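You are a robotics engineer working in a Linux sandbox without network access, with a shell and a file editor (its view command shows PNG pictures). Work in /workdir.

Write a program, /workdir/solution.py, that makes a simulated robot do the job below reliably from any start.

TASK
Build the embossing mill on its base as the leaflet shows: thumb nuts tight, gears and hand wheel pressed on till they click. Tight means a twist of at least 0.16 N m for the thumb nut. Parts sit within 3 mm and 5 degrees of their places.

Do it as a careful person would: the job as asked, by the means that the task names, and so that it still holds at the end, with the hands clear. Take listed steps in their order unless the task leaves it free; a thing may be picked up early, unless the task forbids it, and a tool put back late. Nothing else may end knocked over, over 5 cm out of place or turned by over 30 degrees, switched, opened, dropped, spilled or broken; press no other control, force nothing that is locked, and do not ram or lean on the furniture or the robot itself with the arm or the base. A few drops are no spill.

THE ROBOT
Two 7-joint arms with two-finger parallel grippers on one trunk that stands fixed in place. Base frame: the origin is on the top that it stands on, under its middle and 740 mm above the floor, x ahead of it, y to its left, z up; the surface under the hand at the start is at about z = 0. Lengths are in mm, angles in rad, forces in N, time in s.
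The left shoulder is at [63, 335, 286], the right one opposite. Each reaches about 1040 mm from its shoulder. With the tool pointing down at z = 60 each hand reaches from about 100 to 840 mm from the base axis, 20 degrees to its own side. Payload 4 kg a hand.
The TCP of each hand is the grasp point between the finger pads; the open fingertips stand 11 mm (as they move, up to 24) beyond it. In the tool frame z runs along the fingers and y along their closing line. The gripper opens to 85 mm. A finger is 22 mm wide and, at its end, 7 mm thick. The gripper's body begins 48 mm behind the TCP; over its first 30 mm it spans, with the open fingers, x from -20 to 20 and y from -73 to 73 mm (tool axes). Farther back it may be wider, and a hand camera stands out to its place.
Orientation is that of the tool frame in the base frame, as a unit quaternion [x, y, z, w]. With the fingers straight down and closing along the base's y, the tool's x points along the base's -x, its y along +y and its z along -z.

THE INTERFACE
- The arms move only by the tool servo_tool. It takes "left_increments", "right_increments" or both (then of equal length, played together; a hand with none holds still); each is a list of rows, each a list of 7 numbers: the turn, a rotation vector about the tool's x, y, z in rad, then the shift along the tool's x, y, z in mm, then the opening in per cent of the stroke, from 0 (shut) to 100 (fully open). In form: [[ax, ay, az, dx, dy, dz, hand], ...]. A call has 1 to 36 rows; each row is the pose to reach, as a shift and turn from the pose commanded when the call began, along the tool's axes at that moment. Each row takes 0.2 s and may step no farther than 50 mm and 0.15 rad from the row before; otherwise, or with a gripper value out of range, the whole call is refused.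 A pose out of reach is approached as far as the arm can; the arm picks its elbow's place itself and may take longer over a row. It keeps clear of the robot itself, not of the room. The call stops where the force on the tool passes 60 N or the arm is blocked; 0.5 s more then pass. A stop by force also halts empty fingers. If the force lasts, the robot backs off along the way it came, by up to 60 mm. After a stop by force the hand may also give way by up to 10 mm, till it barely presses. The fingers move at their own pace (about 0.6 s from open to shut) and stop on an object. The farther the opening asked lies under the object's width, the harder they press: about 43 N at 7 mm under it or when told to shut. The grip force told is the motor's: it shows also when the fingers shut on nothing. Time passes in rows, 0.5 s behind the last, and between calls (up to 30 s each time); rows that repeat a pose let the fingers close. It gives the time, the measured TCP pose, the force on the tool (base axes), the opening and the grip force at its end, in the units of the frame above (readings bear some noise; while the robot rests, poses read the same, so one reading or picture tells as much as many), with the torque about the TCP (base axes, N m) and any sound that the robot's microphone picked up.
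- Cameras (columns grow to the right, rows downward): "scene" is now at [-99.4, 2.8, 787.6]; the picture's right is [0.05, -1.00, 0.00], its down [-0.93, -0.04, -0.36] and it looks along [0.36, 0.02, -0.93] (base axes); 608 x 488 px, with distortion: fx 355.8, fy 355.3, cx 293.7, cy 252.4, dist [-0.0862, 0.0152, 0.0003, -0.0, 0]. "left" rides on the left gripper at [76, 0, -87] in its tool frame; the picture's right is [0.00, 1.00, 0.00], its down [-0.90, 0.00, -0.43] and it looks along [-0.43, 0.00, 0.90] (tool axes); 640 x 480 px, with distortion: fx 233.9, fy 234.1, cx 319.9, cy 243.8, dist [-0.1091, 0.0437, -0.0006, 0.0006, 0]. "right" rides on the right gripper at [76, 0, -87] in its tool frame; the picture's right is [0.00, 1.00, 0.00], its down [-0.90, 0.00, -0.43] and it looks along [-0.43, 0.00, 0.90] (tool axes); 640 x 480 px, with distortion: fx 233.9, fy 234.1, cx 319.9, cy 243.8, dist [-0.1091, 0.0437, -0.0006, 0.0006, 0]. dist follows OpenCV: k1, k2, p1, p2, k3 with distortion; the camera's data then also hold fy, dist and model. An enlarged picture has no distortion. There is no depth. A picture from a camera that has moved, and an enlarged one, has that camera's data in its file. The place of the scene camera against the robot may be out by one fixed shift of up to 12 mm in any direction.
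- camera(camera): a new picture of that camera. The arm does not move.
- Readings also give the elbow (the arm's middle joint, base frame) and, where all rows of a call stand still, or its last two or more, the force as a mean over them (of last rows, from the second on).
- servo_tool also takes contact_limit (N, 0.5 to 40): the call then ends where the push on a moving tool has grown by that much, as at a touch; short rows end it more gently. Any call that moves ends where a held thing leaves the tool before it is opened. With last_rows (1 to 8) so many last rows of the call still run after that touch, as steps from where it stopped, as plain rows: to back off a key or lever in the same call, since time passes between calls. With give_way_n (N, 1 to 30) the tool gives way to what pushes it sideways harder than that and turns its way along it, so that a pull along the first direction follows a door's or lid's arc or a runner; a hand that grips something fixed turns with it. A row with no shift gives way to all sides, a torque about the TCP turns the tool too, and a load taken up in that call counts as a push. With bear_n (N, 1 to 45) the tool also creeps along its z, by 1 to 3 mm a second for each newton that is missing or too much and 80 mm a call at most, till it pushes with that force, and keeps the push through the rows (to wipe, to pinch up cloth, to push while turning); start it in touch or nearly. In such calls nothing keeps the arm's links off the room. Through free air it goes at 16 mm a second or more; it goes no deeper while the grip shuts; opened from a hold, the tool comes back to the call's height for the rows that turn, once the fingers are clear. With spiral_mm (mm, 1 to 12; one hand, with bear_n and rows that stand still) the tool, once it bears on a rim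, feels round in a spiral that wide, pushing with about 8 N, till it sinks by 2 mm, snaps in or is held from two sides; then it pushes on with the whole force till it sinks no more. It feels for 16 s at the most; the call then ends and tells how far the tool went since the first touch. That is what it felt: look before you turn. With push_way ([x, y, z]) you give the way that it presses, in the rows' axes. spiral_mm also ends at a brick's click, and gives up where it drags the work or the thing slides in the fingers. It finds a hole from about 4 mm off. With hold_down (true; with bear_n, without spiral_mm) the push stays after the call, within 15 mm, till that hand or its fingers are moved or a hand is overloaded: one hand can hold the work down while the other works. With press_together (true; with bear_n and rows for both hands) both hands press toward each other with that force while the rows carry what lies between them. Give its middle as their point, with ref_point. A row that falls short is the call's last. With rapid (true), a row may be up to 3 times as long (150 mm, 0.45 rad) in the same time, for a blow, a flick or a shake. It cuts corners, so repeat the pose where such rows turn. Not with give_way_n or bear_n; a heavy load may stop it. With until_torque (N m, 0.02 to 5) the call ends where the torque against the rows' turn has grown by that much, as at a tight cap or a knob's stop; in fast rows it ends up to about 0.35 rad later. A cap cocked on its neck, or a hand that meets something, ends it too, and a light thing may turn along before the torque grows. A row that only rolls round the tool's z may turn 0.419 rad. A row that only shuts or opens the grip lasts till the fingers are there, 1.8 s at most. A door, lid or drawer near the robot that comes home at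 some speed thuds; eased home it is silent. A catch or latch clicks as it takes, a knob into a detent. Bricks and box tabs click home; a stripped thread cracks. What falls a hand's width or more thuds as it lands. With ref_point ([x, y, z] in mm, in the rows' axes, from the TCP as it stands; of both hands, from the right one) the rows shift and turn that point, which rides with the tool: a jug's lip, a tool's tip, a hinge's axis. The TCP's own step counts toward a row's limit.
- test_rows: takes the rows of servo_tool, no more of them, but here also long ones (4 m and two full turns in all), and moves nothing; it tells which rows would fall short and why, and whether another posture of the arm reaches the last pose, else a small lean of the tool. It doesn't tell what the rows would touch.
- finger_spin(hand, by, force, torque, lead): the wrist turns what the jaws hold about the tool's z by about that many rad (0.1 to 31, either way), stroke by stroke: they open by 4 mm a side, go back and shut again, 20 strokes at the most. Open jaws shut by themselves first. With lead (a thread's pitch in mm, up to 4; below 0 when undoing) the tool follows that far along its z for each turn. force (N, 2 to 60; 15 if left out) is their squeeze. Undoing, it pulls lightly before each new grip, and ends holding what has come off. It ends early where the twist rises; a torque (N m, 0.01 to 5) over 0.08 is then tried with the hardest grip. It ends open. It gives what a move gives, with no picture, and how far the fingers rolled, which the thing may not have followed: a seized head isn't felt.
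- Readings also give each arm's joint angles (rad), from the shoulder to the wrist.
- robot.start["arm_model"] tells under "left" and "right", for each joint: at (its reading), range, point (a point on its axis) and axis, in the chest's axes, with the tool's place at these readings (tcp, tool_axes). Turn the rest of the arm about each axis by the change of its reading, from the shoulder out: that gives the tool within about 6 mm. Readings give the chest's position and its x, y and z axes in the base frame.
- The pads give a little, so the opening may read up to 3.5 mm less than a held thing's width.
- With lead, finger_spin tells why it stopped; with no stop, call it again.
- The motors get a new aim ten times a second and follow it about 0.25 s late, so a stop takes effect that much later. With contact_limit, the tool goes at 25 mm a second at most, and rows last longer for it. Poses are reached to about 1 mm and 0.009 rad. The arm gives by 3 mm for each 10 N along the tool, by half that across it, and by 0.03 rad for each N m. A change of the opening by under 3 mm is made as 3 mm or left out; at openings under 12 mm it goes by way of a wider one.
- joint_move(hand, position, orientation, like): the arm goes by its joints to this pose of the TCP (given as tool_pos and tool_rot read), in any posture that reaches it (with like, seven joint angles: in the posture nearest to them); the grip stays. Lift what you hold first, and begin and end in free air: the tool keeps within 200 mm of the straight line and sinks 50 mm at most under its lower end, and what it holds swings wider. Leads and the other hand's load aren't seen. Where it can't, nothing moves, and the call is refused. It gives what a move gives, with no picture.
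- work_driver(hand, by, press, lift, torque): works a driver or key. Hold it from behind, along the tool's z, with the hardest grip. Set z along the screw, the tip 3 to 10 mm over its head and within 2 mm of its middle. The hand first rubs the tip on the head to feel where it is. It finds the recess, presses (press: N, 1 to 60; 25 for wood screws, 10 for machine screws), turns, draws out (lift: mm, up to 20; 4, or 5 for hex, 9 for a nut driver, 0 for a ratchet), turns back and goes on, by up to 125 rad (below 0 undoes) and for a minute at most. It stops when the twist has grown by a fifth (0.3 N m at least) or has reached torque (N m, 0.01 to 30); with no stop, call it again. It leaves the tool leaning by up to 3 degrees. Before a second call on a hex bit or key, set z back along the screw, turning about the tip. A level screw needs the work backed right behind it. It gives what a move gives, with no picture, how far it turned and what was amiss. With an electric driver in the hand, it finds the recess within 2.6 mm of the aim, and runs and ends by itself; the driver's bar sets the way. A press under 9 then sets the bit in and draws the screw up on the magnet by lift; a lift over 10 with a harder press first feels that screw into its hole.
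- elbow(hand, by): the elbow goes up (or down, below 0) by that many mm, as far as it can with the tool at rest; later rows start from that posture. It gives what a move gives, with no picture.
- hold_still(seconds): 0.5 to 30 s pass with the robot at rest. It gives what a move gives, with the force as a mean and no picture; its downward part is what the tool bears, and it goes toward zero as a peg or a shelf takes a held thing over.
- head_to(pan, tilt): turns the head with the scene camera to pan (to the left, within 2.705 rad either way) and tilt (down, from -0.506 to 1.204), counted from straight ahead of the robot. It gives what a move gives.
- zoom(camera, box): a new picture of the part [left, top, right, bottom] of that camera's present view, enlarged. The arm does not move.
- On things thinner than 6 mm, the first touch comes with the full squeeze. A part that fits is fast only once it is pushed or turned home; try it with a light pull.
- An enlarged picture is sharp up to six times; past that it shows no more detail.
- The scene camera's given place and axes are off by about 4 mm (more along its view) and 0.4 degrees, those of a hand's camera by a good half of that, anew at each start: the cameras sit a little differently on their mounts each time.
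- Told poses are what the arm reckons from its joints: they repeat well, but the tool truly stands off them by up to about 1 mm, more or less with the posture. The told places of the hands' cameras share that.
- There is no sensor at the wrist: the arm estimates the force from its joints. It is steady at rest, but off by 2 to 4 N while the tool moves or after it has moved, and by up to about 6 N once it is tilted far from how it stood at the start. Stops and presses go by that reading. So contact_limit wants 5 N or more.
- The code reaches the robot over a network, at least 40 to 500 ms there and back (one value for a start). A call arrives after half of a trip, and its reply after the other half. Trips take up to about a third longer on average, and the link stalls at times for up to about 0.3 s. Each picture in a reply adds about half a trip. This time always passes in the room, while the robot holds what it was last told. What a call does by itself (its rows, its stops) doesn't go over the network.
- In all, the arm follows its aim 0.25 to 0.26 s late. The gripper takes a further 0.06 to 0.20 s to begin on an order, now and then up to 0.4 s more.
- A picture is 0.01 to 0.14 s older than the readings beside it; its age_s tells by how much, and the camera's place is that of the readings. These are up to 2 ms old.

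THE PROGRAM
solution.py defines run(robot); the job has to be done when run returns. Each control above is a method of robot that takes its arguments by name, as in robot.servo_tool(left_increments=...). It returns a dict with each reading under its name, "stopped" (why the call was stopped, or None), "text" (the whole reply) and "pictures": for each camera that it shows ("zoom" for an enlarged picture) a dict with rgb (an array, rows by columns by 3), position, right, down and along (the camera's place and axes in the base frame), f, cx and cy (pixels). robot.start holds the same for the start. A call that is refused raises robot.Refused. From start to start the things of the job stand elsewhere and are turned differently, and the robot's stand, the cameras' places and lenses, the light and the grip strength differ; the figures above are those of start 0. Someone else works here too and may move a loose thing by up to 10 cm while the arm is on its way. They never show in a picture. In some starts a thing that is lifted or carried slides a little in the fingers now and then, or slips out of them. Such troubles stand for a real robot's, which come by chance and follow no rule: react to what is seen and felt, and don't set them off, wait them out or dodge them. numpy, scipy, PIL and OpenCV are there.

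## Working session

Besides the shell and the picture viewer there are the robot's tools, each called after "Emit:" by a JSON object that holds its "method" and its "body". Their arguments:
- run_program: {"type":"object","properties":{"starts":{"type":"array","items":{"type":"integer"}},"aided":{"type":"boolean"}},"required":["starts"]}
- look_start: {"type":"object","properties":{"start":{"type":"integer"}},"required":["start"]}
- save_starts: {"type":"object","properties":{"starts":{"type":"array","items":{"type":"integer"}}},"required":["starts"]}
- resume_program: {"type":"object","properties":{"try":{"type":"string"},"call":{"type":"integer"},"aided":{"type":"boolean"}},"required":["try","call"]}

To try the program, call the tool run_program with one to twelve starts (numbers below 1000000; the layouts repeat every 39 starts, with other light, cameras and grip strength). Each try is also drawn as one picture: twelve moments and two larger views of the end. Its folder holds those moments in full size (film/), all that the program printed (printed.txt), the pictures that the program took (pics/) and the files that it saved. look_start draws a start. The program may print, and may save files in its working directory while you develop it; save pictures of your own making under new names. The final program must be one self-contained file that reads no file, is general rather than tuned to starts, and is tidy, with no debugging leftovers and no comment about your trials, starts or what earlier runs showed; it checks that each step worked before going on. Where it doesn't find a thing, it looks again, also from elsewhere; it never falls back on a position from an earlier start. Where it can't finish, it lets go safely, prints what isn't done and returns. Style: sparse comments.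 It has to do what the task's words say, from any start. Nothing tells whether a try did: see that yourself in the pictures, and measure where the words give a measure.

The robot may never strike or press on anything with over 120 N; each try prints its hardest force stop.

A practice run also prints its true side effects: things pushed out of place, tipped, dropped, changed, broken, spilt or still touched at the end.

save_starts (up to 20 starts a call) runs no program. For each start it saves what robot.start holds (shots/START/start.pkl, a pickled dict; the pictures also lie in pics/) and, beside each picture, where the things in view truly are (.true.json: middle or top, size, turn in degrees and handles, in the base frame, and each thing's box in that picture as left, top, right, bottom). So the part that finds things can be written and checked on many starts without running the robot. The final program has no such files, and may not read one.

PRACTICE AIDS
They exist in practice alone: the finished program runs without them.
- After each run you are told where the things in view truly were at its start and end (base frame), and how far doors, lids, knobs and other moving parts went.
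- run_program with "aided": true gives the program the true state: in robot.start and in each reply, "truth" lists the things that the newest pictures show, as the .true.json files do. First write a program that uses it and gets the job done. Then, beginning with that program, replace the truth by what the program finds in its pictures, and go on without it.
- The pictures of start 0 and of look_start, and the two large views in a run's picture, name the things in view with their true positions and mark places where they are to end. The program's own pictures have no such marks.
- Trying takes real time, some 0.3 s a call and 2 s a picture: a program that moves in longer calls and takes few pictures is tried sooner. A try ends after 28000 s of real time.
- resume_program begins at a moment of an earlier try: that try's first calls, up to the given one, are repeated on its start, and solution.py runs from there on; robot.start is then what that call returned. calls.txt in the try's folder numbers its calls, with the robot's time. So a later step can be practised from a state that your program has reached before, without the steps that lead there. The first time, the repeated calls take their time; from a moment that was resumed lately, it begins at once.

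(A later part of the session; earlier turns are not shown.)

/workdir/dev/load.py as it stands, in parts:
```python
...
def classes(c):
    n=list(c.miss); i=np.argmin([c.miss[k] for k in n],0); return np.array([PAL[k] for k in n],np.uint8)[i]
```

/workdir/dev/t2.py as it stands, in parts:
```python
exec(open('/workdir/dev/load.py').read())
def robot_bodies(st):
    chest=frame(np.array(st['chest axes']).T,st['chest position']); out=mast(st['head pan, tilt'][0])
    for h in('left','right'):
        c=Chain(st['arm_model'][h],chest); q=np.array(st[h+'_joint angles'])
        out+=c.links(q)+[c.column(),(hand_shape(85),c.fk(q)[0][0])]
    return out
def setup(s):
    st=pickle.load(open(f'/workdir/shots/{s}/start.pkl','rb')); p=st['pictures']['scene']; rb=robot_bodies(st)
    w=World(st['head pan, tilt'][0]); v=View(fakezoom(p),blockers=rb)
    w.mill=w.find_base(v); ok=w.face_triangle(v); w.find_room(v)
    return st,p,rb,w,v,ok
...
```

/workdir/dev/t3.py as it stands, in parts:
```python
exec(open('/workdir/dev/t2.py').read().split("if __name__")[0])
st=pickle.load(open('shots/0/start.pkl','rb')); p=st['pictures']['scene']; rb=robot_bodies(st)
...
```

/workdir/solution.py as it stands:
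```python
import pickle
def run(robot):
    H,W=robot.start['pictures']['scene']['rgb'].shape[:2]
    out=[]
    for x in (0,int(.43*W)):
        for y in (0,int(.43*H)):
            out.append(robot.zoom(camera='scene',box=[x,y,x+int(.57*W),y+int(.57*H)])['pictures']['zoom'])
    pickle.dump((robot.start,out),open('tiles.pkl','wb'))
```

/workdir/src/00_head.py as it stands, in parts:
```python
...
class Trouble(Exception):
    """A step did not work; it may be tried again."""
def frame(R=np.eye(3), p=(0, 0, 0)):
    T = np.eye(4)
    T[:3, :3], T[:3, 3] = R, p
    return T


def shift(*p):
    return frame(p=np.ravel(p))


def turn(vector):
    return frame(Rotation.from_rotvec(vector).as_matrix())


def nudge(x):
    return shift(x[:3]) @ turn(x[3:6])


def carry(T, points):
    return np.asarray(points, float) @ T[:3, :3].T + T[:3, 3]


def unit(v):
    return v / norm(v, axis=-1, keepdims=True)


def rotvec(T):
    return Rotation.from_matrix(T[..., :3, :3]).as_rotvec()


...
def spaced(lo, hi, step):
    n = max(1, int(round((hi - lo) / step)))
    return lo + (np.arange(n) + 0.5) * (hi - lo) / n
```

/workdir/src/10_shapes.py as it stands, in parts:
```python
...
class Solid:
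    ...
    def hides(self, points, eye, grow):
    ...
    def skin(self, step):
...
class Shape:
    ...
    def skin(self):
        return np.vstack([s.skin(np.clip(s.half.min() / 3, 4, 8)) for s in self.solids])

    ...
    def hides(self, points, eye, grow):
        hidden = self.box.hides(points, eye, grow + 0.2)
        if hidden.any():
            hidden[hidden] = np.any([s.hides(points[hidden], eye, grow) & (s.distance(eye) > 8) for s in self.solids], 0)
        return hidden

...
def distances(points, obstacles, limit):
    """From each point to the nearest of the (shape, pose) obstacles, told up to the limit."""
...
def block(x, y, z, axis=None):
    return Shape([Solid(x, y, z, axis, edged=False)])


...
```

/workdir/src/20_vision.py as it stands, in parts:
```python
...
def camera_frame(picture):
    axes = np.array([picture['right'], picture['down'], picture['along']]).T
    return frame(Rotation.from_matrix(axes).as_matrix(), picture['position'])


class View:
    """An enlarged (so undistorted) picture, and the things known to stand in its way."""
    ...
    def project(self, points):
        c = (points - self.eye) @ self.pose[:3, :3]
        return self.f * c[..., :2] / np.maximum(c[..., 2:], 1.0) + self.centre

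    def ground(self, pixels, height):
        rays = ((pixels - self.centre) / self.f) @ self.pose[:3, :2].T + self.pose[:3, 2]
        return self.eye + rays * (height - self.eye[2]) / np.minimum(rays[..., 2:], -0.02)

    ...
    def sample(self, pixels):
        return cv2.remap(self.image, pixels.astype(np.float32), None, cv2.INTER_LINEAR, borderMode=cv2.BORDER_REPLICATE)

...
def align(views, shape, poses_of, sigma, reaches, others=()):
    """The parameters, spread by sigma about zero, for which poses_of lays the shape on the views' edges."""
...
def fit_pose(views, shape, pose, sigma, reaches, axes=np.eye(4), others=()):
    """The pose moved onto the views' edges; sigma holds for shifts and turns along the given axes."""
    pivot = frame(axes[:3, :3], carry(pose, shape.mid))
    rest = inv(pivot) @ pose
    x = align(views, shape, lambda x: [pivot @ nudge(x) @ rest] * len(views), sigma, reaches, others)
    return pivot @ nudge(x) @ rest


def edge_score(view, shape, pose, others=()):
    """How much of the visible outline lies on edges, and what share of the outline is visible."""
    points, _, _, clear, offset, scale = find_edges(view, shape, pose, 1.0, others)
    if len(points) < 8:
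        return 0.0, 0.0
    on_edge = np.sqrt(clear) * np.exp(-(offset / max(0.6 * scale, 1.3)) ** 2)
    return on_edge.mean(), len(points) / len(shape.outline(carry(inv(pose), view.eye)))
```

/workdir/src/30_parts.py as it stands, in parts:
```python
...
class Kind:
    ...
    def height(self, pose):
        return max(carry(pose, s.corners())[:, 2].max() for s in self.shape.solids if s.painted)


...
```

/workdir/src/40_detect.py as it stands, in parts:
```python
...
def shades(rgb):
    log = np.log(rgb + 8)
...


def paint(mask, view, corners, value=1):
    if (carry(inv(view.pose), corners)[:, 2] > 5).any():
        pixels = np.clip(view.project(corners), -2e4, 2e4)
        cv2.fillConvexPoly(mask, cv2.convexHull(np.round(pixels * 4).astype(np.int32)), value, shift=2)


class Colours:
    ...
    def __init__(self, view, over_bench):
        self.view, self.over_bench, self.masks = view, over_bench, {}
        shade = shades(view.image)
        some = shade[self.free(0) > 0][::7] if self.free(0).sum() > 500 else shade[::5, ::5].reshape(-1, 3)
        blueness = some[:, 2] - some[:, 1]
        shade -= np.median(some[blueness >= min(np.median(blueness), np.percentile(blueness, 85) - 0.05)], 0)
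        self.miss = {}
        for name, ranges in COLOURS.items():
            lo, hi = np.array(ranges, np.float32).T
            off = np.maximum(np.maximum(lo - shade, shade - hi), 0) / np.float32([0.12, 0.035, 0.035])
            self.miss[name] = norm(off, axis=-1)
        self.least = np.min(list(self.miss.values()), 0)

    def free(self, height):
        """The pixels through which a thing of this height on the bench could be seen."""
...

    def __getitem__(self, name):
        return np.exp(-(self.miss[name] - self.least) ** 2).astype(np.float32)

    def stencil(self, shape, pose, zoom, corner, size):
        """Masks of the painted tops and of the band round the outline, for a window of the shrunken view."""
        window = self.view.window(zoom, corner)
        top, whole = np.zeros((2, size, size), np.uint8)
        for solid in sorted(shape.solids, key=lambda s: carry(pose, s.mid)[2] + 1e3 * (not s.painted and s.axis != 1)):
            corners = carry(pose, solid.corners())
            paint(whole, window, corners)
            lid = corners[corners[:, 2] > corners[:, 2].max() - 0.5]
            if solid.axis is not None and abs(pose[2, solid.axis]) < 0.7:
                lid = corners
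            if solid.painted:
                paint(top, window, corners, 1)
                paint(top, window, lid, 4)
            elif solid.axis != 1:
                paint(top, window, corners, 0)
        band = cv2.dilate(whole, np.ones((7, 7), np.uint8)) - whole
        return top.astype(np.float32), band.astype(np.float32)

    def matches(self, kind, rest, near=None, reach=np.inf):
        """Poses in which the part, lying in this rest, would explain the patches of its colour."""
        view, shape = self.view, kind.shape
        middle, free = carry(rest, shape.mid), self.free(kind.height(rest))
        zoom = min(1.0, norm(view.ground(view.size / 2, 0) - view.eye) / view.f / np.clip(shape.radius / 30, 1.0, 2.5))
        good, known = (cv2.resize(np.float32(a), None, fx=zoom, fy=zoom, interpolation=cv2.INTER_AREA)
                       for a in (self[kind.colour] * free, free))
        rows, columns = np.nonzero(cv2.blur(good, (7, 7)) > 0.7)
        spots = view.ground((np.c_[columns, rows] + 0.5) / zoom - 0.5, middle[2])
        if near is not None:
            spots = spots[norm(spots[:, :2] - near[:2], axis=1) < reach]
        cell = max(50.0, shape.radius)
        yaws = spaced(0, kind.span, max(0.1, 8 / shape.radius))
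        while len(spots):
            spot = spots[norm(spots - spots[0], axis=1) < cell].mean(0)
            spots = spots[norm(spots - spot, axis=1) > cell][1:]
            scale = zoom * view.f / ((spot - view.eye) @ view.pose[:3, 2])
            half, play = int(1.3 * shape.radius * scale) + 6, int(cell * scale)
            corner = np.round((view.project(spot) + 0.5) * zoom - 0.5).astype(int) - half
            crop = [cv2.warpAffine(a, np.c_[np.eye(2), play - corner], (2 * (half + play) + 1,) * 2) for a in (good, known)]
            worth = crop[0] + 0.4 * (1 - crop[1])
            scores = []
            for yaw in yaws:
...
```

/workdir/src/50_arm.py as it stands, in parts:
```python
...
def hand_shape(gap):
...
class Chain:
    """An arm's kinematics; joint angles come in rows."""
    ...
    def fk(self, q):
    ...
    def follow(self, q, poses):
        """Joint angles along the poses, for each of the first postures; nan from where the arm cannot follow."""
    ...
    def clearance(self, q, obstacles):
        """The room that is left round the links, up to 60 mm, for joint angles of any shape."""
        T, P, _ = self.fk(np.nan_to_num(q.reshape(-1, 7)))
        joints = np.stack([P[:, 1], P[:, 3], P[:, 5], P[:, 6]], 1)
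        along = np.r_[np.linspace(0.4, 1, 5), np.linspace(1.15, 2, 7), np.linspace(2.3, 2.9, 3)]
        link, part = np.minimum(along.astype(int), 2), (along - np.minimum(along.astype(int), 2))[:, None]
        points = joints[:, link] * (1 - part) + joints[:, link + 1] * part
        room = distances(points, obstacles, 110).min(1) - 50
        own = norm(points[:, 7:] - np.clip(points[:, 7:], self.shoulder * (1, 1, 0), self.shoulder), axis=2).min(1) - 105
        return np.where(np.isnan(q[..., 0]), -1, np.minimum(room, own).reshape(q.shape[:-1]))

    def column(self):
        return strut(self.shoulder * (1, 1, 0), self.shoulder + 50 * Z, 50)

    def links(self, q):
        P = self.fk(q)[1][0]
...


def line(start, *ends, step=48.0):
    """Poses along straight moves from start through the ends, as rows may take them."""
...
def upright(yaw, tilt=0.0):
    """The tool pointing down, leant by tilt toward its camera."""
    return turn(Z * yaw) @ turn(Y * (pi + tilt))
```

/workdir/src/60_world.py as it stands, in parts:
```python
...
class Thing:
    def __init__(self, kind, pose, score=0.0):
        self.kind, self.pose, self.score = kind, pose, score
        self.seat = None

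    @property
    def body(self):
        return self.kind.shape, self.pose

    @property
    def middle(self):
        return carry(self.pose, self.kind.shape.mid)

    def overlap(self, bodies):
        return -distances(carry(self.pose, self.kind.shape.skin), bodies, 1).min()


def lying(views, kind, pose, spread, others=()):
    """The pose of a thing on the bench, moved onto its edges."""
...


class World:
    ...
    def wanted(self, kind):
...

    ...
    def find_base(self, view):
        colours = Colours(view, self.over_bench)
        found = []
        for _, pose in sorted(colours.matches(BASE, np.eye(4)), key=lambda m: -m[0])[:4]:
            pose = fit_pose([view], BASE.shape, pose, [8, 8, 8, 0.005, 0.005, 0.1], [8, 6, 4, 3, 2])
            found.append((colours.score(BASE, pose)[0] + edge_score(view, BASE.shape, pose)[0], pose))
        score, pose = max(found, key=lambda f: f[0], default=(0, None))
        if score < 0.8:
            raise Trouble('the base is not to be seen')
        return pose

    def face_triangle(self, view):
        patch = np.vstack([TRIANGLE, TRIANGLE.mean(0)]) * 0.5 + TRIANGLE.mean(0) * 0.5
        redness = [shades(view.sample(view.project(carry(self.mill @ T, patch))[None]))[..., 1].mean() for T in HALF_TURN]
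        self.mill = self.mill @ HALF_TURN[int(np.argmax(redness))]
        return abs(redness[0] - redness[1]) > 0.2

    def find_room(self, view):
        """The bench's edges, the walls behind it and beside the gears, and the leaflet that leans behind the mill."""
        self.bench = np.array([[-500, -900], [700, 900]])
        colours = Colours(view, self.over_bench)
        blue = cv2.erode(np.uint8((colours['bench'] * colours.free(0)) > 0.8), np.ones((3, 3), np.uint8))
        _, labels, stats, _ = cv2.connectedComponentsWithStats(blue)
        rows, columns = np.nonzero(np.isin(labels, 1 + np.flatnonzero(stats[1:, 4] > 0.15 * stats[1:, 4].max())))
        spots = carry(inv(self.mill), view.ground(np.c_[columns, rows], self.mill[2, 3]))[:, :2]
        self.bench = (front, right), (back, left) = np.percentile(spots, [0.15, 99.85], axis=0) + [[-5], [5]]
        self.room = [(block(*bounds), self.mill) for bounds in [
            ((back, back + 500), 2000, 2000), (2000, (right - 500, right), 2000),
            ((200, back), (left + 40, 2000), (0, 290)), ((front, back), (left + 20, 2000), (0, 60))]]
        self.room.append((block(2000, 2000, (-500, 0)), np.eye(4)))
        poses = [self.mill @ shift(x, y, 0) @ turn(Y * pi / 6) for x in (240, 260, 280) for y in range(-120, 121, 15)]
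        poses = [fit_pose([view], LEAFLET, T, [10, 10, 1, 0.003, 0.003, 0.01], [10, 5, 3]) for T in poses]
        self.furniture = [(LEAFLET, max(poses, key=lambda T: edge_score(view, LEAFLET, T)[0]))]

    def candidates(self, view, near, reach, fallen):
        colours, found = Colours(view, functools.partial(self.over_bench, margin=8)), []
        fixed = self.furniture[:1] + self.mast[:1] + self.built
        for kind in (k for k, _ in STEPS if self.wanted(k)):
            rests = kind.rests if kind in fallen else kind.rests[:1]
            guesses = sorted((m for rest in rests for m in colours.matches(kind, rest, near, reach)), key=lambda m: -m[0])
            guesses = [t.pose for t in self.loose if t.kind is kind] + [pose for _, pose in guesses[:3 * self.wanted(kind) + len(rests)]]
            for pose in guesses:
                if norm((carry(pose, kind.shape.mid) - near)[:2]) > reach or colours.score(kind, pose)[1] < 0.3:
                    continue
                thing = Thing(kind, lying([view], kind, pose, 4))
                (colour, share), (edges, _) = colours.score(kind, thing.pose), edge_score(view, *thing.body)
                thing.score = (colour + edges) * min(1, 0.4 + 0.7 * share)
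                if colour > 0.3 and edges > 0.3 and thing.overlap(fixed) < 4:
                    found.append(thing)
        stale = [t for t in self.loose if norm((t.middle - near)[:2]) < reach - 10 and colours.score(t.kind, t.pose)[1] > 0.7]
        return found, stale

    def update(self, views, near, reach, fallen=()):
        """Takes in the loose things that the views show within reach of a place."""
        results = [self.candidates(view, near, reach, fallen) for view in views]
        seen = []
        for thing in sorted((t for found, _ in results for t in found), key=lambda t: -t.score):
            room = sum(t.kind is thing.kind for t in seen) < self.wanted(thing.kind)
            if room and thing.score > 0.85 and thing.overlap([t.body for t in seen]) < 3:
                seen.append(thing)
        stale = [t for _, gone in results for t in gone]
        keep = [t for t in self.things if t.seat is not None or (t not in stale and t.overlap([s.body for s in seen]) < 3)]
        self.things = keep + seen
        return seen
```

View /workdir/view/a.jpg

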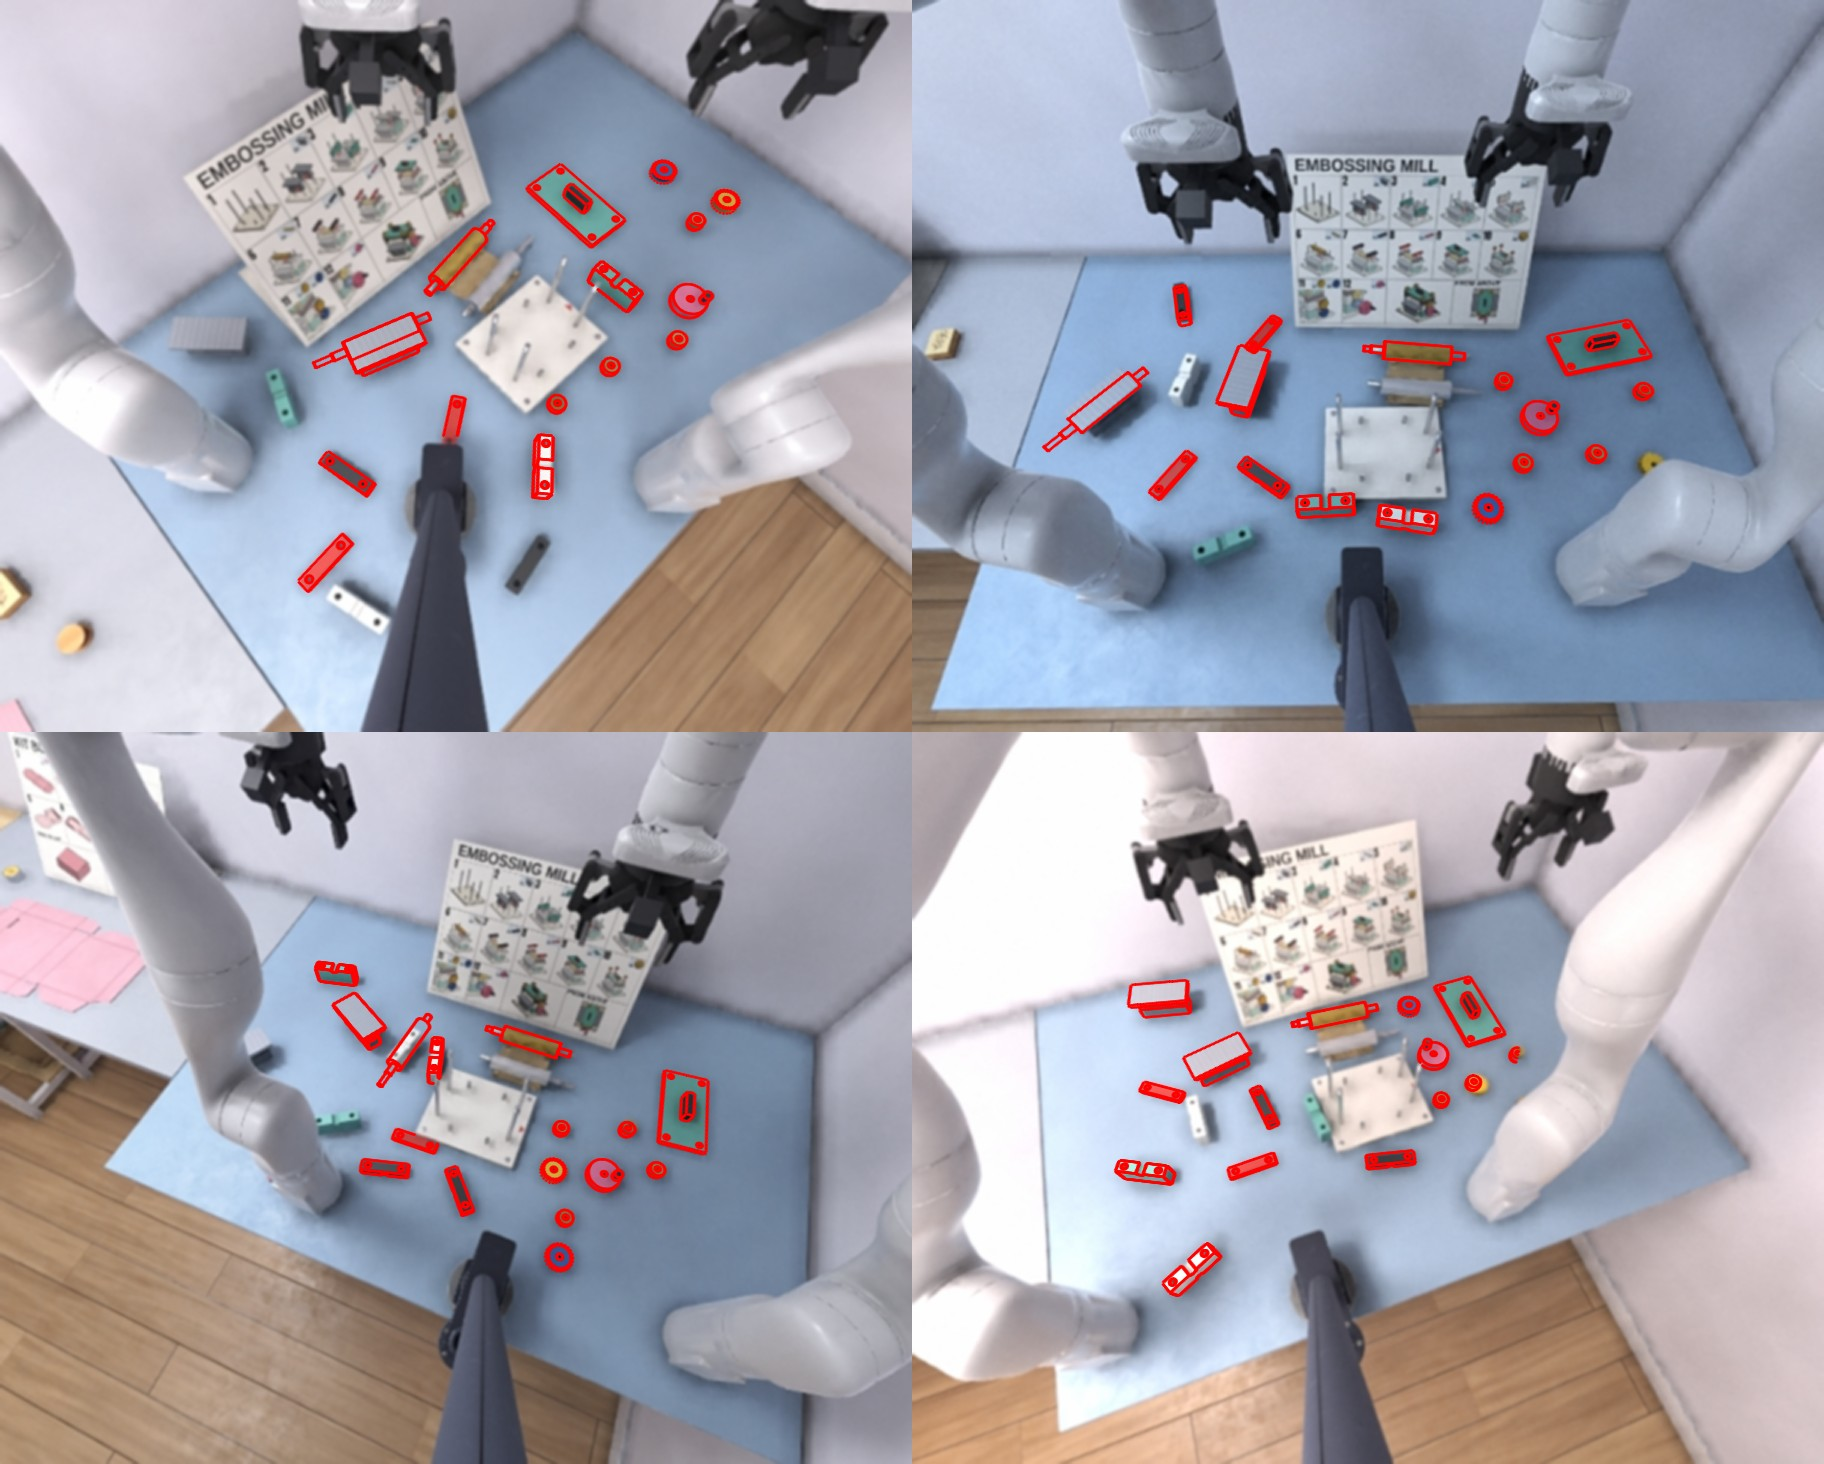

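```bash
cd /workdir && python3 - <<'E'
s=open('src/40_detect.py').read()
a=s.index('    def stencil(self')
s=s[:a]+'''    def stencil(self, shape, pose, zoom, corner, size):
        """Weights over the painted faces, the bare ends and the band round the outline, in a window of the shrunken view."""
        window = self.view.window(zoom, corner)
        faces, whole = np.zeros((2, size, size), np.uint8)
        for solid in sorted(shape.solids, key=lambda s: carry(pose, s.mid)[2]):
            corners = carry(pose, solid.corners())
            paint(whole, window, corners, 1)
            paint(faces, window, corners, int(solid.painted))
            if solid.painted:
                on_side = solid.axis is not None and abs(pose[2, solid.axis]) < 0.7
                paint(faces, window, corners[(corners[:, 2] > corners[:, 2].max() - 3) | on_side], 4)
        band = cv2.dilate(whole, np.ones((7, 7), np.uint8)) - whole
        return [np.float32(m) / max(m.sum(), 1) for m in (faces, whole * (faces == 0), band)]

    def matches(self, kind, rest, near, reach):
        """Poses in which the part, lying in this rest, would explain the patches of its colour; the best first."""
        view, shape = self.view, kind.shape
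        middle, free = carry(rest, shape.mid), self.free(kind.height(rest))
        zoom = min(1.0, norm(near - view.eye) / view.f / np.clip(shape.radius / 30, 1.0, 2.5))
        good, known, empty = (cv2.resize(a, None, fx=zoom, fy=zoom, interpolation=cv2.INTER_AREA)
                              for a in (self[kind.colour] * free, free, self['bench'] * free))
        rows, columns = np.nonzero(cv2.blur(good, (5, 5)) > 0.8)
        spots = view.ground((np.c_[columns, rows] + 0.5) / zoom - 0.5, middle[2])
        spots = spots[norm(spots[:, :2] - near[:2], axis=1) < reach]
        cell, yaws, found = max(50.0, shape.radius), spaced(0, kind.span, max(0.1, 8 / shape.radius)), []
        while len(spots):
            spot = spots[norm(spots - spots[0], axis=1) < cell].mean(0)
            spots = spots[1:][norm(spots[1:] - spot, axis=1) > cell]
            scale = zoom * view.f / ((spot - view.eye) @ view.pose[:3, 2])
            half, play = int(1.3 * shape.radius * scale) + 6, int(cell * scale)
            corner = np.round((view.project(spot) + 0.5) * zoom - 0.5).astype(int) - half
            hit, seen, bare = (cv2.warpAffine(a, np.c_[np.eye(2), play - corner], (2 * (half + play) + 1,) * 2) for a in (good, known, empty))
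            scores = []
            for yaw in yaws:
                faces, ends, band = self.stencil(shape, shift(spot * (1, 1, 0)) @ turn(Z * yaw) @ rest, zoom, corner, 2 * half + 1)
                score = cv2.matchTemplate(hit + 0.4 * (1 - seen), faces - band, cv2.TM_CCORR)
                scores.append(score - 0.4 * cv2.matchTemplate(bare, ends, cv2.TM_CCORR) if ends.any() else score)
            best, which = np.max(scores, 0), np.argmax(scores, 0)
            while best.max() > 0.3:
                row, column = np.unravel_index(best.argmax(), best.shape)
                place = view.ground(view.project(spot) + (np.array([column, row]) - play) / zoom, middle[2])
                found.append((best[row, column], place, yaws[which[row, column]]))
                cv2.circle(best, (int(column), int(row)), int(max(20, 0.6 * shape.radius) * scale), 0, -1)
        distinct = []
        for score, place, yaw in sorted(found, key=lambda f: -f[0]):
            if all(norm(place - other) > max(20, 0.6 * shape.radius) for _, other, _ in distinct):
                distinct.append((score, place, yaw))
        return [(score, shift(place * (1, 1, 0)) @ turn(Z * yaw) @ rest) for score, place, yaw in distinct]

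    def score(self, kind, pose):
        """How well the colour fills the outline and stops at it, and the share of the part that is in sight."""
        view, shape = self.view, kind.shape
        spot, free = carry(pose, shape.mid), self.free(kind.height(pose))
        zoom = min(1.0, norm(spot - view.eye) / view.f / 1.2)
        half = int(1.3 * shape.radius * zoom * view.f / max((spot - view.eye) @ view.pose[:3, 2], 60)) + 6
        corner = np.round((view.project(spot) + 0.5) * zoom - 0.5).astype(int) - half
        faces, ends, band = self.stencil(shape, pose, zoom, corner, 2 * half + 1)
        M = np.c_[zoom * np.eye(2), (zoom - 1) / 2 - corner]
        hit, seen, bare = (cv2.warpAffine(a, M, faces.shape) for a in (self[kind.colour] * free, free, self['bench'] * free))
        inside, outside = ((hit * m).sum() / max((seen * m).sum(), 0.01) for m in (faces, band))
        return inside - outside - 0.6 * (bare * ends).sum(), (seen * faces).sum()
'''
s=s.replace('''    def __getitem__(self, name):
        return np.exp(-(self.miss[name] - self.least) ** 2).astype(np.float32)
''','''    def __getitem__(self, name):
        return self.fits[name]
''')
s=s.replace("        self.miss = {}\n","        miss = {}\n").replace("            self.miss[name] = norm(off, axis=-1)\n        self.least = np.min(list(self.miss.values()), 0)\n","            miss[name] = norm(off, axis=-1)\n        least = np.min(list(miss.values()), 0)\n        self.fits = {name: np.exp(-(m - least) ** 2) for name, m in miss.items()}\n")
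s=s.replace("def paint(mask, view, corners, value=1):","def paint(mask, view, corners, value):")
open('src/40_detect.py','w').write(s)
s=open('dev/load.py').read().replace("n=list(c.miss); i=np.argmin([c.miss[k] for k in n],0)","n=list(c.fits); i=np.argmax([c.fits[k] for k in n],0)"); open('dev/load.py','w').write(s)

s=open('src/60_world.py').read()
s=s.replace("sorted(colours.matches(BASE, np.eye(4)), key=lambda m: -m[0])[:4]","colours.matches(BASE, np.eye(4), 300 * X, 500)[:4]")
s=s.replace('''    def __init__(self, kind, pose, score=0.0):
        self.kind, self.pose, self.score = kind, pose, score
        self.seat = None
''','''    def __init__(self, kind, pose, eye=None):
        self.kind, self.pose, self.eye = kind, pose, eye
        self.seat, self.score = None, 0.0
''')
s=s.replace('''    def overlap(self, bodies):
        return -distances(carry(self.pose, self.kind.shape.skin), bodies, 1).min()
''','''    @property
    def points(self):
        return carry(self.pose, self.kind.shape.skin)

    def overlap(self, bodies):
        return -distances(self.points, bodies, 1).min()

    def in_line_with(self, other):
        """The share of this thing's picture that the other one covers, in front of it or behind."""
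        beyond = self.eye + 2 * (self.points[::5] - self.eye)
        return other.kind.shape.hides(carry(inv(other.pose), beyond), carry(inv(other.pose), self.eye), 0).mean()
''')
s=s.replace("thing = Thing(kind, lying([view], kind, pose, 4))","thing = Thing(kind, lying([view], kind, pose, 4), view.eye)")
s=s.replace("guesses[:3 * self.wanted(kind) + len(rests)]","guesses[:(self.wanted(kind) + 2) * len(rests)]")
s=s.replace("if room and thing.score > 0.85 and thing.overlap([t.body for t in seen]) < 3:","if room and thing.score > 0.85 and thing.overlap([t.body for t in seen]) < 3 and all(thing.in_line_with(t) < 0.6 for t in seen):")
s=s.replace("        self.room.append((block(2000, 2000, (-500, 0)), np.eye(4)))\n","")
open('src/60_world.py','w').write(s)
s=open('src/50_arm.py').read()
s=s.replace("room = distances(points, obstacles, 110).min(1) - 50","room = np.minimum(distances(points, obstacles, 110), points[..., 2]).min(1) - 50")
s=s.replace('"""The tool pointing down, leant by tilt toward its camera."""','"""The tool pointing down, its fingers swung by tilt to the camera\'s side."""')
s=s.replace('''    def column(self):''','''    def swing(self, q):
        """How far the elbow is swung from its highest place."""
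        P = self.fk(q)[1][0]
        along = unit(P[5] - P[1])
        return np.arccos(np.clip(unit(np.cross(along, P[3] - P[1])) @ unit(np.cross(along, Z)), -1, 1))

    def column(self):''')
open('src/50_arm.py','w').write(s)
E
cat > src/70_motion.py <<'E'


# ---------------------------------------------------------------- moving and looking

LINK_ROOM, TRAVEL_ROOM = 12.0, 15.0


class Slipped(Trouble):
    """The held part has left the fingers."""


class Link:
    """The robot and its newest readings."""

    def __init__(self, robot):
        self.robot, self.readings = robot, dict(robot.start)

    def __call__(self, control, **arguments):
        try:
            reply = getattr(self.robot, control)(**{k: np.asarray(v).tolist() for k, v in arguments.items()})
        except self.robot.Refused as refusal:
            raise Trouble(f'{control} was refused: {refusal}')
        self.readings.update(reply)
        return reply


class Camera:
    def __init__(self, link, name):
        picture = link.readings['pictures'][name]
        self.link, self.name, self.mount, self.correction = link, name, camera_frame(picture), np.eye(4)
        self.matrix = np.array([[picture['f'], 0, picture['cx']], [0, picture['fy'], picture['cy']], [0, 0, 1]])
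        self.dist, self.size = np.array(picture['dist']), np.array(picture['rgb'].shape[1::-1])

    def view(self, points=None, blockers=(), carrier=np.eye(4)):
        """An enlarged picture that takes in the points as far as it can, or the whole field."""
        lo, hi = np.zeros(2), self.size
        if points is not None:
            local = carry(inv(carrier @ self.mount), points)
            local[:, 2] = np.maximum(local[:, 2], 0.55 * norm(local[:, :2], axis=1))
            pixels = cv2.projectPoints(local, 0 * Z, 0 * Z, self.matrix, self.dist)[0][:, 0]
            lo, hi = np.clip([pixels.min(0), pixels.max(0)], 0, self.size)
            extent = self.size * np.clip(((hi - lo) / self.size).max(), 1 / 6, 1)
            lo = np.clip((lo + hi - extent) / 2, 0, self.size - extent)
            hi = lo + extent
        picture = self.link('zoom', camera=self.name, box=np.r_[lo, hi].astype(int))['pictures']['zoom']
        return View(picture, self.correction, blockers)


def round_about(centre, radius):
    angles = spaced(0, 2 * pi, 0.5)
    return centre + radius * np.c_[np.cos(angles), np.sin(angles), 0 * angles]


def raised(pose, level):
    return shift(0, 0, max(0.0, level - pose[2, 3])) @ pose


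def sweep_room(points, poses, obstacles, limit):
    """The least distance from the obstacles and from the bench top, for points that ride along the poses."""
    cloud = np.vstack([carry(T, points) for T in poses])
    return distances(cloud, obstacles, limit).min(), cloud[:, 2].min()


class Arm:
    def __init__(self, link, side, world):
        start = link.readings
        self.link, self.side, self.world, self.other = link, side, world, None
        self.chain = Chain(start['arm_model'][side], frame(np.array(start['chest axes']).T, start['chest position']))
        self.camera = Camera(link, side)
        self.camera.mount = inv(self.tool) @ self.camera.mount
        self.opening, self.load, self.held, self.parked = 85.0, None, None, False

    def read(self, what):
        return np.array(self.link.readings[f'{self.side}_{what}'])

    @property
    def tool(self):
        return frame(Rotation.from_quat(self.read('tool_rot')).as_matrix(), self.read('tool_pos'))

    @property
    def q(self):
        return self.read('joint angles')

    @property
    def gap(self):
        return float(np.clip(self.read('finger_gap'), 0, 85))

    def bodies(self):
        return [self.chain.column(), *self.chain.links(self.q), (hand_shape(round(self.gap)), self.tool)]

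    def obstacles(self, but=None, whole=True):
        """What this arm has to keep off; unless whole, the other arm is taken to be out of the way."""
        return self.world.obstacles(but or self.load) + (self.other.bodies() if whole else [self.other.chain.column()])

    def look(self, points, mill=True):
        blockers = self.bodies() + self.other.bodies() + self.world.mast + self.world.furniture + self.world.built * mill
        return self.camera.view(points, blockers, self.tool)

    def viewpoint(self, target, turned, distance):
        pose = shift(target) @ turned
        return pose @ shift(-self.camera.mount[:3, 3] - distance * unit(Z - 0.25 * X))

    def play(self, poses, opening=None, settle=0, **options):
        """Runs through the poses; tells whether the last was reached. Only with options may the arm stop early."""
        self.opening, self.parked = self.opening if opening is None else min(opening, 85.0), False
        poses = list(poses) or [self.tool]
        poses += poses[-1:] * settle
        for first in range(0, len(poses), 36):
            steps = [inv(self.tool) @ T for T in poses[first:first + 36]]
            rows = [np.r_[rotvec(T), T[:3, 3], max(self.opening, 0) / 0.85] for T in steps]
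            reply = self.link('servo_tool', **{f'{self.side}_increments': rows}, **options)
            self.check_load()
            if reply['stopped']:
                break
        off = inv(self.tool) @ poses[-1]
        reached = norm(off[:3, 3]) < 4 and norm(rotvec(off)) < 0.04
        if not reached and not options:
            raise Trouble(f'the {self.side} arm fell short: {reply["stopped"]}')
        return reached and not reply['stopped']

    def check_load(self):
        if self.load is not None:
            self.load.pose = self.tool @ self.held
            if self.gap < self.opening + 1.5:
                raise Slipped(f'the {self.load.kind.name} left the fingers')

    def straight(self, *ends, step=45.0, **options):
        return self.play(line(self.tool, *ends, step=step), **options)

    def grip(self, opening):
        self.play([], opening, contact_limit=40)

    def tool_path(self, start, end):
        """Rows that follow the tool as the joints go evenly from one posture to the other."""
        t = np.linspace(0, 1, 30)
        T = self.chain.fk(start + np.outer(t, end - start))[0]
        turns = norm(rotvec(inv(T[:-1]) @ T[1:]), axis=1)
        rows = np.r_[0, np.cumsum(np.maximum(norm(np.diff(T[:, :3, 3], axis=0), axis=1) / 44, turns / 0.13) + 1e-6)]
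        t = np.interp(np.linspace(0, rows[-1], int(rows[-1]) + 2), rows, t)
        return list(self.chain.fk(start + np.outer(t[1:-1], end - start))[0])

    def options(self, first, then, obstacles):
        """Postures at the first pose from which the arm can go straight on through the others, and what each costs."""
        q, swing = self.chain.postures(first)
        if not len(q):
            return q, swing
        room = self.chain.clearance(self.chain.follow(q, line(first, *then, step=60)), obstacles).min(1)
        cost = swing + np.maximum(45 - room, 0) / 40 + np.maximum(np.abs(q[:, [0, 4, 6]]) - 2.6, 0).sum(1)
        return q[room > LINK_ROOM], cost[room > LINK_ROOM]

    def route(self, goal, then, gap):
        """A free way to the goal that leaves the moves after it open: poses up, over and down, and joint angles if rows won't do."""
        chain, obstacles, fallback = self.chain, self.obstacles(), None
        solid = obstacles + [chain.column()]
        body = np.vstack([hand_shape(round(g)).skin[::5] for g in {self.gap, gap}])
        if self.load is not None:
            body = np.vstack([body, carry(self.held, self.load.kind.shape.skin[::3])])
        for level in (0, 150, 200, 250, 320, 420):
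            start, end = raised(self.tool, level), raised(goal, level)
            if 0 < level < min(self.tool[2, 3], goal[2, 3]):
                continue
            up, down = line(self.tool, start), line(end, goal)
            rise = chain.follow(self.q, up)[0]
            if np.isnan(rise).any() or min(sweep_room(body, [start, end], solid, 20)) < TRAVEL_ROOM:
                continue
            postures, costs = self.options(end, [goal, *then], obstacles)
            costs = costs + 0.5 * np.abs(postures - rise[-1]).max(1)
            for q in postures[np.argsort(costs)[:4]]:
                over = line(start, *self.tool_path(rise[-1], q), end)
                if min(sweep_room(body, over + [end], solid, 20)) < TRAVEL_ROOM:
                    continue
                track = chain.follow(rise[-1], over + down + line(goal, *then, step=60))[0]
                least = min(LINK_ROOM, chain.clearance(rise[-1:], obstacles)[0] - 2)
                if chain.clearance(track, obstacles).min() > max(least, -0.5) and chain.swing(track[len(over)]) < chain.swing(q) + 0.6:
                    return up + over + down, None, []
                if fallback is None and chain.clearance(np.linspace(rise[-1], q, 15), obstacles).min() > least:
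                    fallback = up, q, down
            if fallback and level >= 250:
                break
        if fallback is None:
            raise Trouble(f'the {self.side} arm has no free way')
        return fallback

    def travel(self, goal, then=(), opening=None):
        poses, posture, rest = self.route(goal, then, opening or self.gap)
        if posture is not None:
            self.play(poses, opening)
            stages = int(np.abs(posture - self.q)[:6].max() / 1.3) + 1
            for q in np.linspace(self.q, posture, stages + 1)[1:]:
                T = self.chain.fk(q)[0][0]
                self.link('joint_move', hand=self.side, position=T[:3, 3], orientation=Rotation.from_matrix(T[:3, :3]).as_quat(), like=q)
                self.check_load()
            poses = line(self.tool, goal)
        self.play(poses, opening, settle=2)

    def park(self):
        """Stands the arm up, above the other one's work and out of the head's view."""
        inward = -np.sign(self.chain.shoulder[1])
        for bearing, lean in itertools.product((0.0, 0.5 * inward, -0.5 * inward), (-0.1, 0.1)):
            if not self.parked:
                q = np.r_[bearing * self.chain.sign[0], lean, 0, 0.9, 0, 1.2, np.clip(self.q[6], -2.2, 2.2)]
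                goal = self.chain.fk(q)[0][0]
                if len(self.options(goal, [], self.obstacles())[0]):
                    self.travel(goal)
                    self.parked = True
E
sed -i 's/fallback = up, q, down/fallback = up, q/; s/return up + over + down, None, \[\]/return up + over + down, None/; s/poses, posture, rest = self.route/poses, posture = self.route/' src/70_motion.py
cat > src/90_job.py <<'E'


# ---------------------------------------------------------------- the job

class Job:
    def __init__(self, robot):
        self.link = Link(robot)
        self.world = World(robot.start['head pan, tilt'][0])
        self.head = Camera(self.link, 'scene')
        self.arms = left, right = [Arm(self.link, side, self.world) for side in ('left', 'right')]
        left.other, right.other = right, left

    def overview(self, points=None, furnished=True):
        blockers = self.world.mast + [body for arm in self.arms for body in arm.bodies()]
        return self.head.view(points, blockers + (self.world.furniture + self.world.built) * furnished)

    def use(self, arm):
        arm.other.park()
        return arm

    def calibrate(self, arm):
        """Fits the hand camera's true seat, and the base, to pictures of the bare base taken from all round."""
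        world, views = self.world, []
        bearing = np.arctan2(*(world.mill[:2, 3] - arm.chain.shoulder[:2])[::-1]) + pi
        way = 1 if (arm.q[6] * arm.chain.sign[6] > 0) else -1
        for yaw, tilt, distance in ((-2.3, 0, 330), (-0.8, 0.3, 270), (0.8, -0.2, 290), (2.3, 0.15, 260)):
            try:
                arm.travel(arm.viewpoint(carry(world.mill, 40 * Z), upright(bearing + way * yaw, tilt), distance))
            except Trouble:
                continue
            views.append(arm.look(carry(world.mill, BASE.shape.corners * 1.1), mill=False))
        if len(views) < 2:
            raise Trouble(f'the {arm.side} hand cannot look at the base')
        start = shift(*world.mill[:2, 3], 0) @ turn(Z * rotvec(world.mill)[2])

        def poses(x):
            return [v.told @ inv(nudge(x[6:])) @ inv(v.told) @ start @ nudge(x[:6]) for v in views]

        x = align(views, BASE.shape, poses, [12, 12, 0.4, 0.002, 0.002, 0.03, 3, 3, 3, 0.006, 0.006, 0.006], [14, 10, 7, 5, 3, 2, 1.5, 1, 0.6])
        if np.mean([edge_score(v, BASE.shape, T)[0] for v, T in zip(views, poses(x))]) < 0.4:
            raise Trouble('the base does not fit its pictures')
        arm.camera.correction, world.mill = nudge(x[6:]), start @ nudge(x[:6])
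        for view in views:
            view.pose = view.told @ arm.camera.correction
        return views

    def prepare(self):
        world = self.world
        whole = self.overview(furnished=False)
        world.mill = world.find_base(whole)
        close = self.overview(carry(world.mill, BASE.shape.corners * 1.3), False)
        world.mill = seen = fit_pose([close], BASE.shape, world.mill, [4, 4, 4, 0.005, 0.005, 0.02], [4, 3, 2, 1.5])
        world.face_triangle([close])
        world.find_room(whole)
        for arm in reversed(self.arms):
            world.face_triangle(self.calibrate(self.use(arm)))
        self.arms[0].park()
        seen = min((seen @ T for T in HALF_TURN), key=lambda T: norm(rotvec(inv(T) @ world.mill)))
        self.head.correction = inv(close.told) @ world.mill @ inv(seen) @ close.told
        world.find_room(self.overview(furnished=False))
        self.survey()

    def survey(self, fallen=()):
        world = self.world
        (front, right), (back, left) = world.bench
        patches = [carry(world.mill, (x, y, 0)) for x in spaced(front, back, 400) for y in spaced(right, left, 400)]
        views = [self.overview(round_about(p, 270)) for p in patches]
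        world.update(views, world.mill[:3, 3], 1000, fallen)
E
python3 - <<'E'
s=open('/workdir/src/60_world.py').read()
a=s.index('    def face_triangle'); b=s.index('    def find_room')
s=s[:a]+'''    def face_triangle(self, views):
        patch = (TRIANGLE + TRIANGLE.mean(0)) / 2
        redness = [max(shades(v.sample(v.project(carry(self.mill @ T, patch))[None]))[..., 1].mean() for v in views) for T in HALF_TURN]
        self.mill = self.mill @ HALF_TURN[int(np.argmax(redness))]

'''+s[b:]
open('/workdir/src/60_world.py','w').write(s)
s=open('/workdir/dev/t2.py').read().replace("ok=w.face_triangle(v)","ok=w.face_triangle([v])"); open('/workdir/dev/t2.py','w').write(s)
E
cat > dev/harness.py <<'E'


# ======== dev harness
import pickle, time, os, traceback, sys
np.set_printoptions(precision=2, suppress=True, linewidth=200)
_LOG = open('log.txt', 'w'); _N = [0]; _T0 = time.time(); _S = [0.0]; _ROBOT = [None]
def log(*a):
    print(f'[{_N[0]} {_S[0]:.0f}s r{time.time()-_T0:.0f}]', *a, file=_LOG, flush=True)
_print = print
def print(*a, **k):
    if 'file' in k: _print(*a, **k)
    else: log('PRINT', *a)
def pv(T): return np.r_[T[:3, 3], np.degrees(rotvec(T))]
_call = Link.__call__
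def _logged(self, control, **arguments):
    try: r = _call(self, control, **arguments)
    except Trouble as e: log('REFUSED', e); raise
    _N[0] += 1; _S[0] = r.get('time_s', _S[0])
    if control == 'zoom':
        p = dict(r['pictures']['zoom']); p['rgb'] = cv2.imencode('.jpg', p['rgb'], [1, 97])[1]; p['readings'] = {k: v for k, v in self.readings.items() if k not in ('pictures', 'text', 'arm_model')}
        pickle.dump(p, open(f'z{_N[0]}.pkl', 'wb')); log('zoom', arguments['camera'], arguments['box'])
    else:
        h = arguments.get('hand') or ('left' if 'left_increments' in arguments else 'right')
        n = len(arguments.get(h + '_increments', ()))
        R = self.readings
        log(control, h, n, {k: v for k, v in arguments.items() if 'increments' not in k and k not in ('hand', 'position', 'orientation')}, R[h + '_tool_pos'], 'gap', R[h + '_finger_gap'], 'F', R[h + '_wrist_force'], 'STOP ' + r['stopped'] if r['stopped'] else '', ('SOUND ' + str(r['sound'])) if r.get('sound') else '')
        if control not in ('servo_tool',) or r['stopped'] or set(arguments) - {h + '_increments', 'contact_limit'} or 'click' in r['text'] or 'thud' in r['text']: log('   text:', ' | '.join(l for l in r['text'].split('\n') if not l.startswith(('left_', 'right_', 'chest', 'head', 'time_s'))))
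    return r
Link.__call__ = _logged
class _P(pickle.Pickler):
    def persistent_id(self, o):
        if o is _ROBOT[0]: return '@robot'
        if isinstance(o, (type, Kind, Shape)):
            for k, v in globals().items():
                if v is o: return k
class _U(pickle.Unpickler):
    def persistent_load(self, k): return _ROBOT[0] if k == '@robot' else globals()[k]
def save(job, name):
    job.link.readings.pop('pictures', None)
    _P(open(name + '.ck', 'wb')).dump((job, _N[0])); log('CKPT', name, 'call', _N[0])
def restore(path):
    job, _N[0] = _U(open(path, 'rb')).load(); job.link.readings.update(_ROBOT[0].start); return job
_update = World.update
def _upd(self, views, near, reach, *a, **k):
    seen = _update(self, views, near, reach, *a, **k)
    log('update', len(self.loose), [(t.kind.name, *t.middle.round(1).tolist(), round(float(np.degrees(rotvec(t.pose)[2]))), round(float(t.score), 2)) for t in seen])
    return seen
World.update = _upd
E
cat > dev/main_survey.py <<'E'
def run(robot):
    _ROBOT[0] = robot
    try:
        job = Job(robot); job.prepare()
        log('mill', pv(job.world.mill), 'bench', job.world.bench.ravel(), 'corr', [pv(c.correction) for c in (job.arms[0].camera, job.arms[1].camera, job.head)], [a.q for a in job.arms])
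        save(job, 'prepared')
    except Exception:
        log(traceback.format_exc()); _print('EXC')
E
cat > dev/build.sh <<'E'
#!/bin/bash
cd /workdir
if [ -z "$1" ]; then cat src/*.py > solution.py; else cat src/*.py dev/harness.py dev/main_$1.py > solution.py; fi
python3 -m py_compile solution.py && wc -l solution.py
E
chmod +x dev/build.sh; dev/build.sh survey; python3 dev/t2.py 0 5 12 30
```

```text
1162 solution.pyTraceback (most recent call last):
  File "/workdir/dev/t2.py", line 16, in <module>
    t0=time.time(); st,p,rb,w,v,ok=setup(s); t1=time.time()
                                   ~~~~~^^^
  File "/workdir/dev/t2.py", line 11, in setup
    w.mill=w.find_base(v); ok=w.face_triangle([v]); w.find_room(v)
           ~~~~~~~~~~~^^^
  File "/workdir/src/60_world.py", line 63, in find_base
    for _, pose in colours.matches(BASE, np.eye(4), 300 * X, 500)[:4]:
                   ~~~~~~~~~~~~~~~^^^^^^^^^^^^^^^^^^^^^^^^^^^^^^^
  File "/workdir/src/40_detect.py", line 98, in matches
    score = cv2.matchTemplate(hit + 0.4 * (1 - seen), faces - band, cv2.TM_CCORR)
cv2.error: OpenCV(4.12.0) /io/opencv/modules/imgproc/src/templmatch.cpp:1168: error: (-215:Assertion failed) (depth == CV_8U || depth == CV_32F) && type == _templ.type() && _img.dims() <= 2 in function 'matchTemplate'
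```

Emit:
{"method": "run_program", "body": {"starts": [12]}}

```text
start 12: the program ran to its end; ended at 0 s after 1 calls; force stops 0; side effects: none; picture: runs/010_start12/film.png
truly, at the start (base frame, mm): side cheek middle [180.0, 346.0, 20.0], turned -148.0 degrees; side cheek middle [512.0, 523.0, 20.0], turned 15.0 degrees; white bearing middle [378.0, 296.0, 20.0], turned 78.0 degrees; white bearing middle [377.0, 228.0, 20.0], turned -74.0 degrees; black bearing middle [146.0, 89.0, 9.0], turned -48.0 degrees; black bearing middle [134.0, 229.0, 9.0], turned 15.0 degrees; pressure pad middle [71.0, 434.0, 4.0], turned 138.0 degrees; pressure pad middle [207.0, 202.0, 4.0], turned -179.0 degrees; feed table middle [399.0, 406.0, 28.0], turned -120.0 degrees; feed table middle [239.0, 586.0, 28.0], turned 148.0 degrees; plain roller middle [420.0, 50.0, 22.0], turned -175.0 degrees; patterned roller middle [492.0, 59.0, 22.0], turned -177.0 degrees; top bridge middle [459.0, -257.0, 16.0], turned 6.0 degrees; thumb nut middle [312.0, -226.0, 9.0], turned 144.0 degrees; thumb nut middle [328.0, -46.0, 9.0], turned -92.0 degrees; thumb nut middle [379.0, -163.0, 9.0], turned -66.0 degrees
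truly, at the end (base frame, mm): side cheek middle [180.0, 346.0, 20.0], turned -148.0 degrees; side cheek middle [512.0, 523.0, 20.0], turned 15.0 degrees; white bearing middle [378.0, 296.0, 20.0], turned 78.0 degrees; white bearing middle [377.0, 228.0, 20.0], turned -74.0 degrees; black bearing middle [146.0, 89.0, 9.0], turned -48.0 degrees; black bearing middle [134.0, 229.0, 9.0], turned 15.0 degrees; pressure pad middle [71.0, 434.0, 4.0], turned 138.0 degrees; pressure pad middle [207.0, 202.0, 4.0], turned -179.0 degrees; feed table middle [399.0, 406.0, 28.0], turned -120.0 degrees; feed table middle [239.0, 586.0, 28.0], turned 148.0 degrees; plain roller middle [420.0, 50.0, 22.0], turned -175.0 degrees; patterned roller middle [492.0, 59.0, 22.0], turned -177.0 degrees; top bridge middle [459.0, -257.0, 16.0], turned 6.0 degrees; thumb nut middle [312.0, -226.0, 9.0], turned 144.0 degrees; thumb nut middle [328.0, -46.0, 9.0], turned -92.0 degrees; thumb nut middle [379.0, -163.0, 9.0], turned -66.0 degrees
EXC
```

```bash
cd /workdir && sed -i 's|return \[np.float32(m) / max(m.sum(), 1) for m in|return [np.float32(m / max(m.sum(), 1)) for m in|' src/40_detect.py && python3 dev/t2.py 0 5 12 30 && dev/build.sh survey && wc -l src/*
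```

```text
0 mill [ 278.57 -126.87   -5.81] 45.3 None bench [-350. -599.  451.  607.] leaf [244.  58.] n 19 low [('patterned roller', np.float64(1.1)), ('plain roller', np.float64(0.97))] 3.4 10.9
5 mill [251.99 -49.86   0.36] 0.6 None bench [-351. -600.  447.  598.] leaf [267. -62.] n 19 low [('black bearing', np.float64(1.19)), ('plain roller', np.float64(0.95))] 3.4 10.9
12 mill [309.36 114.74   4.77] 0.3 None bench [-353. -601.  450.  595.] leaf [256.   0.] n 19 low [('patterned roller', np.float64(1.12)), ('plain roller', np.float64(0.93))] 2.8 9.9
30 mill [ 301.16 -195.8    -5.1 ] 0.2 None bench [-352. -598.  452.  606.] leaf [272. -27.] n 19 low [('thumb nut', np.float64(0.95)), ('plain roller', np.float64(0.87))] 3.6 8.7
1162 solution.py
   55 src/00_head.py
  149 src/10_shapes.py
  116 src/20_vision.py
  125 src/30_parts.py
  123 src/40_detect.py
  144 src/50_arm.py
  121 src/60_world.py
  205 src/70_motion.py
   68 src/90_job.py
 1106 total
```

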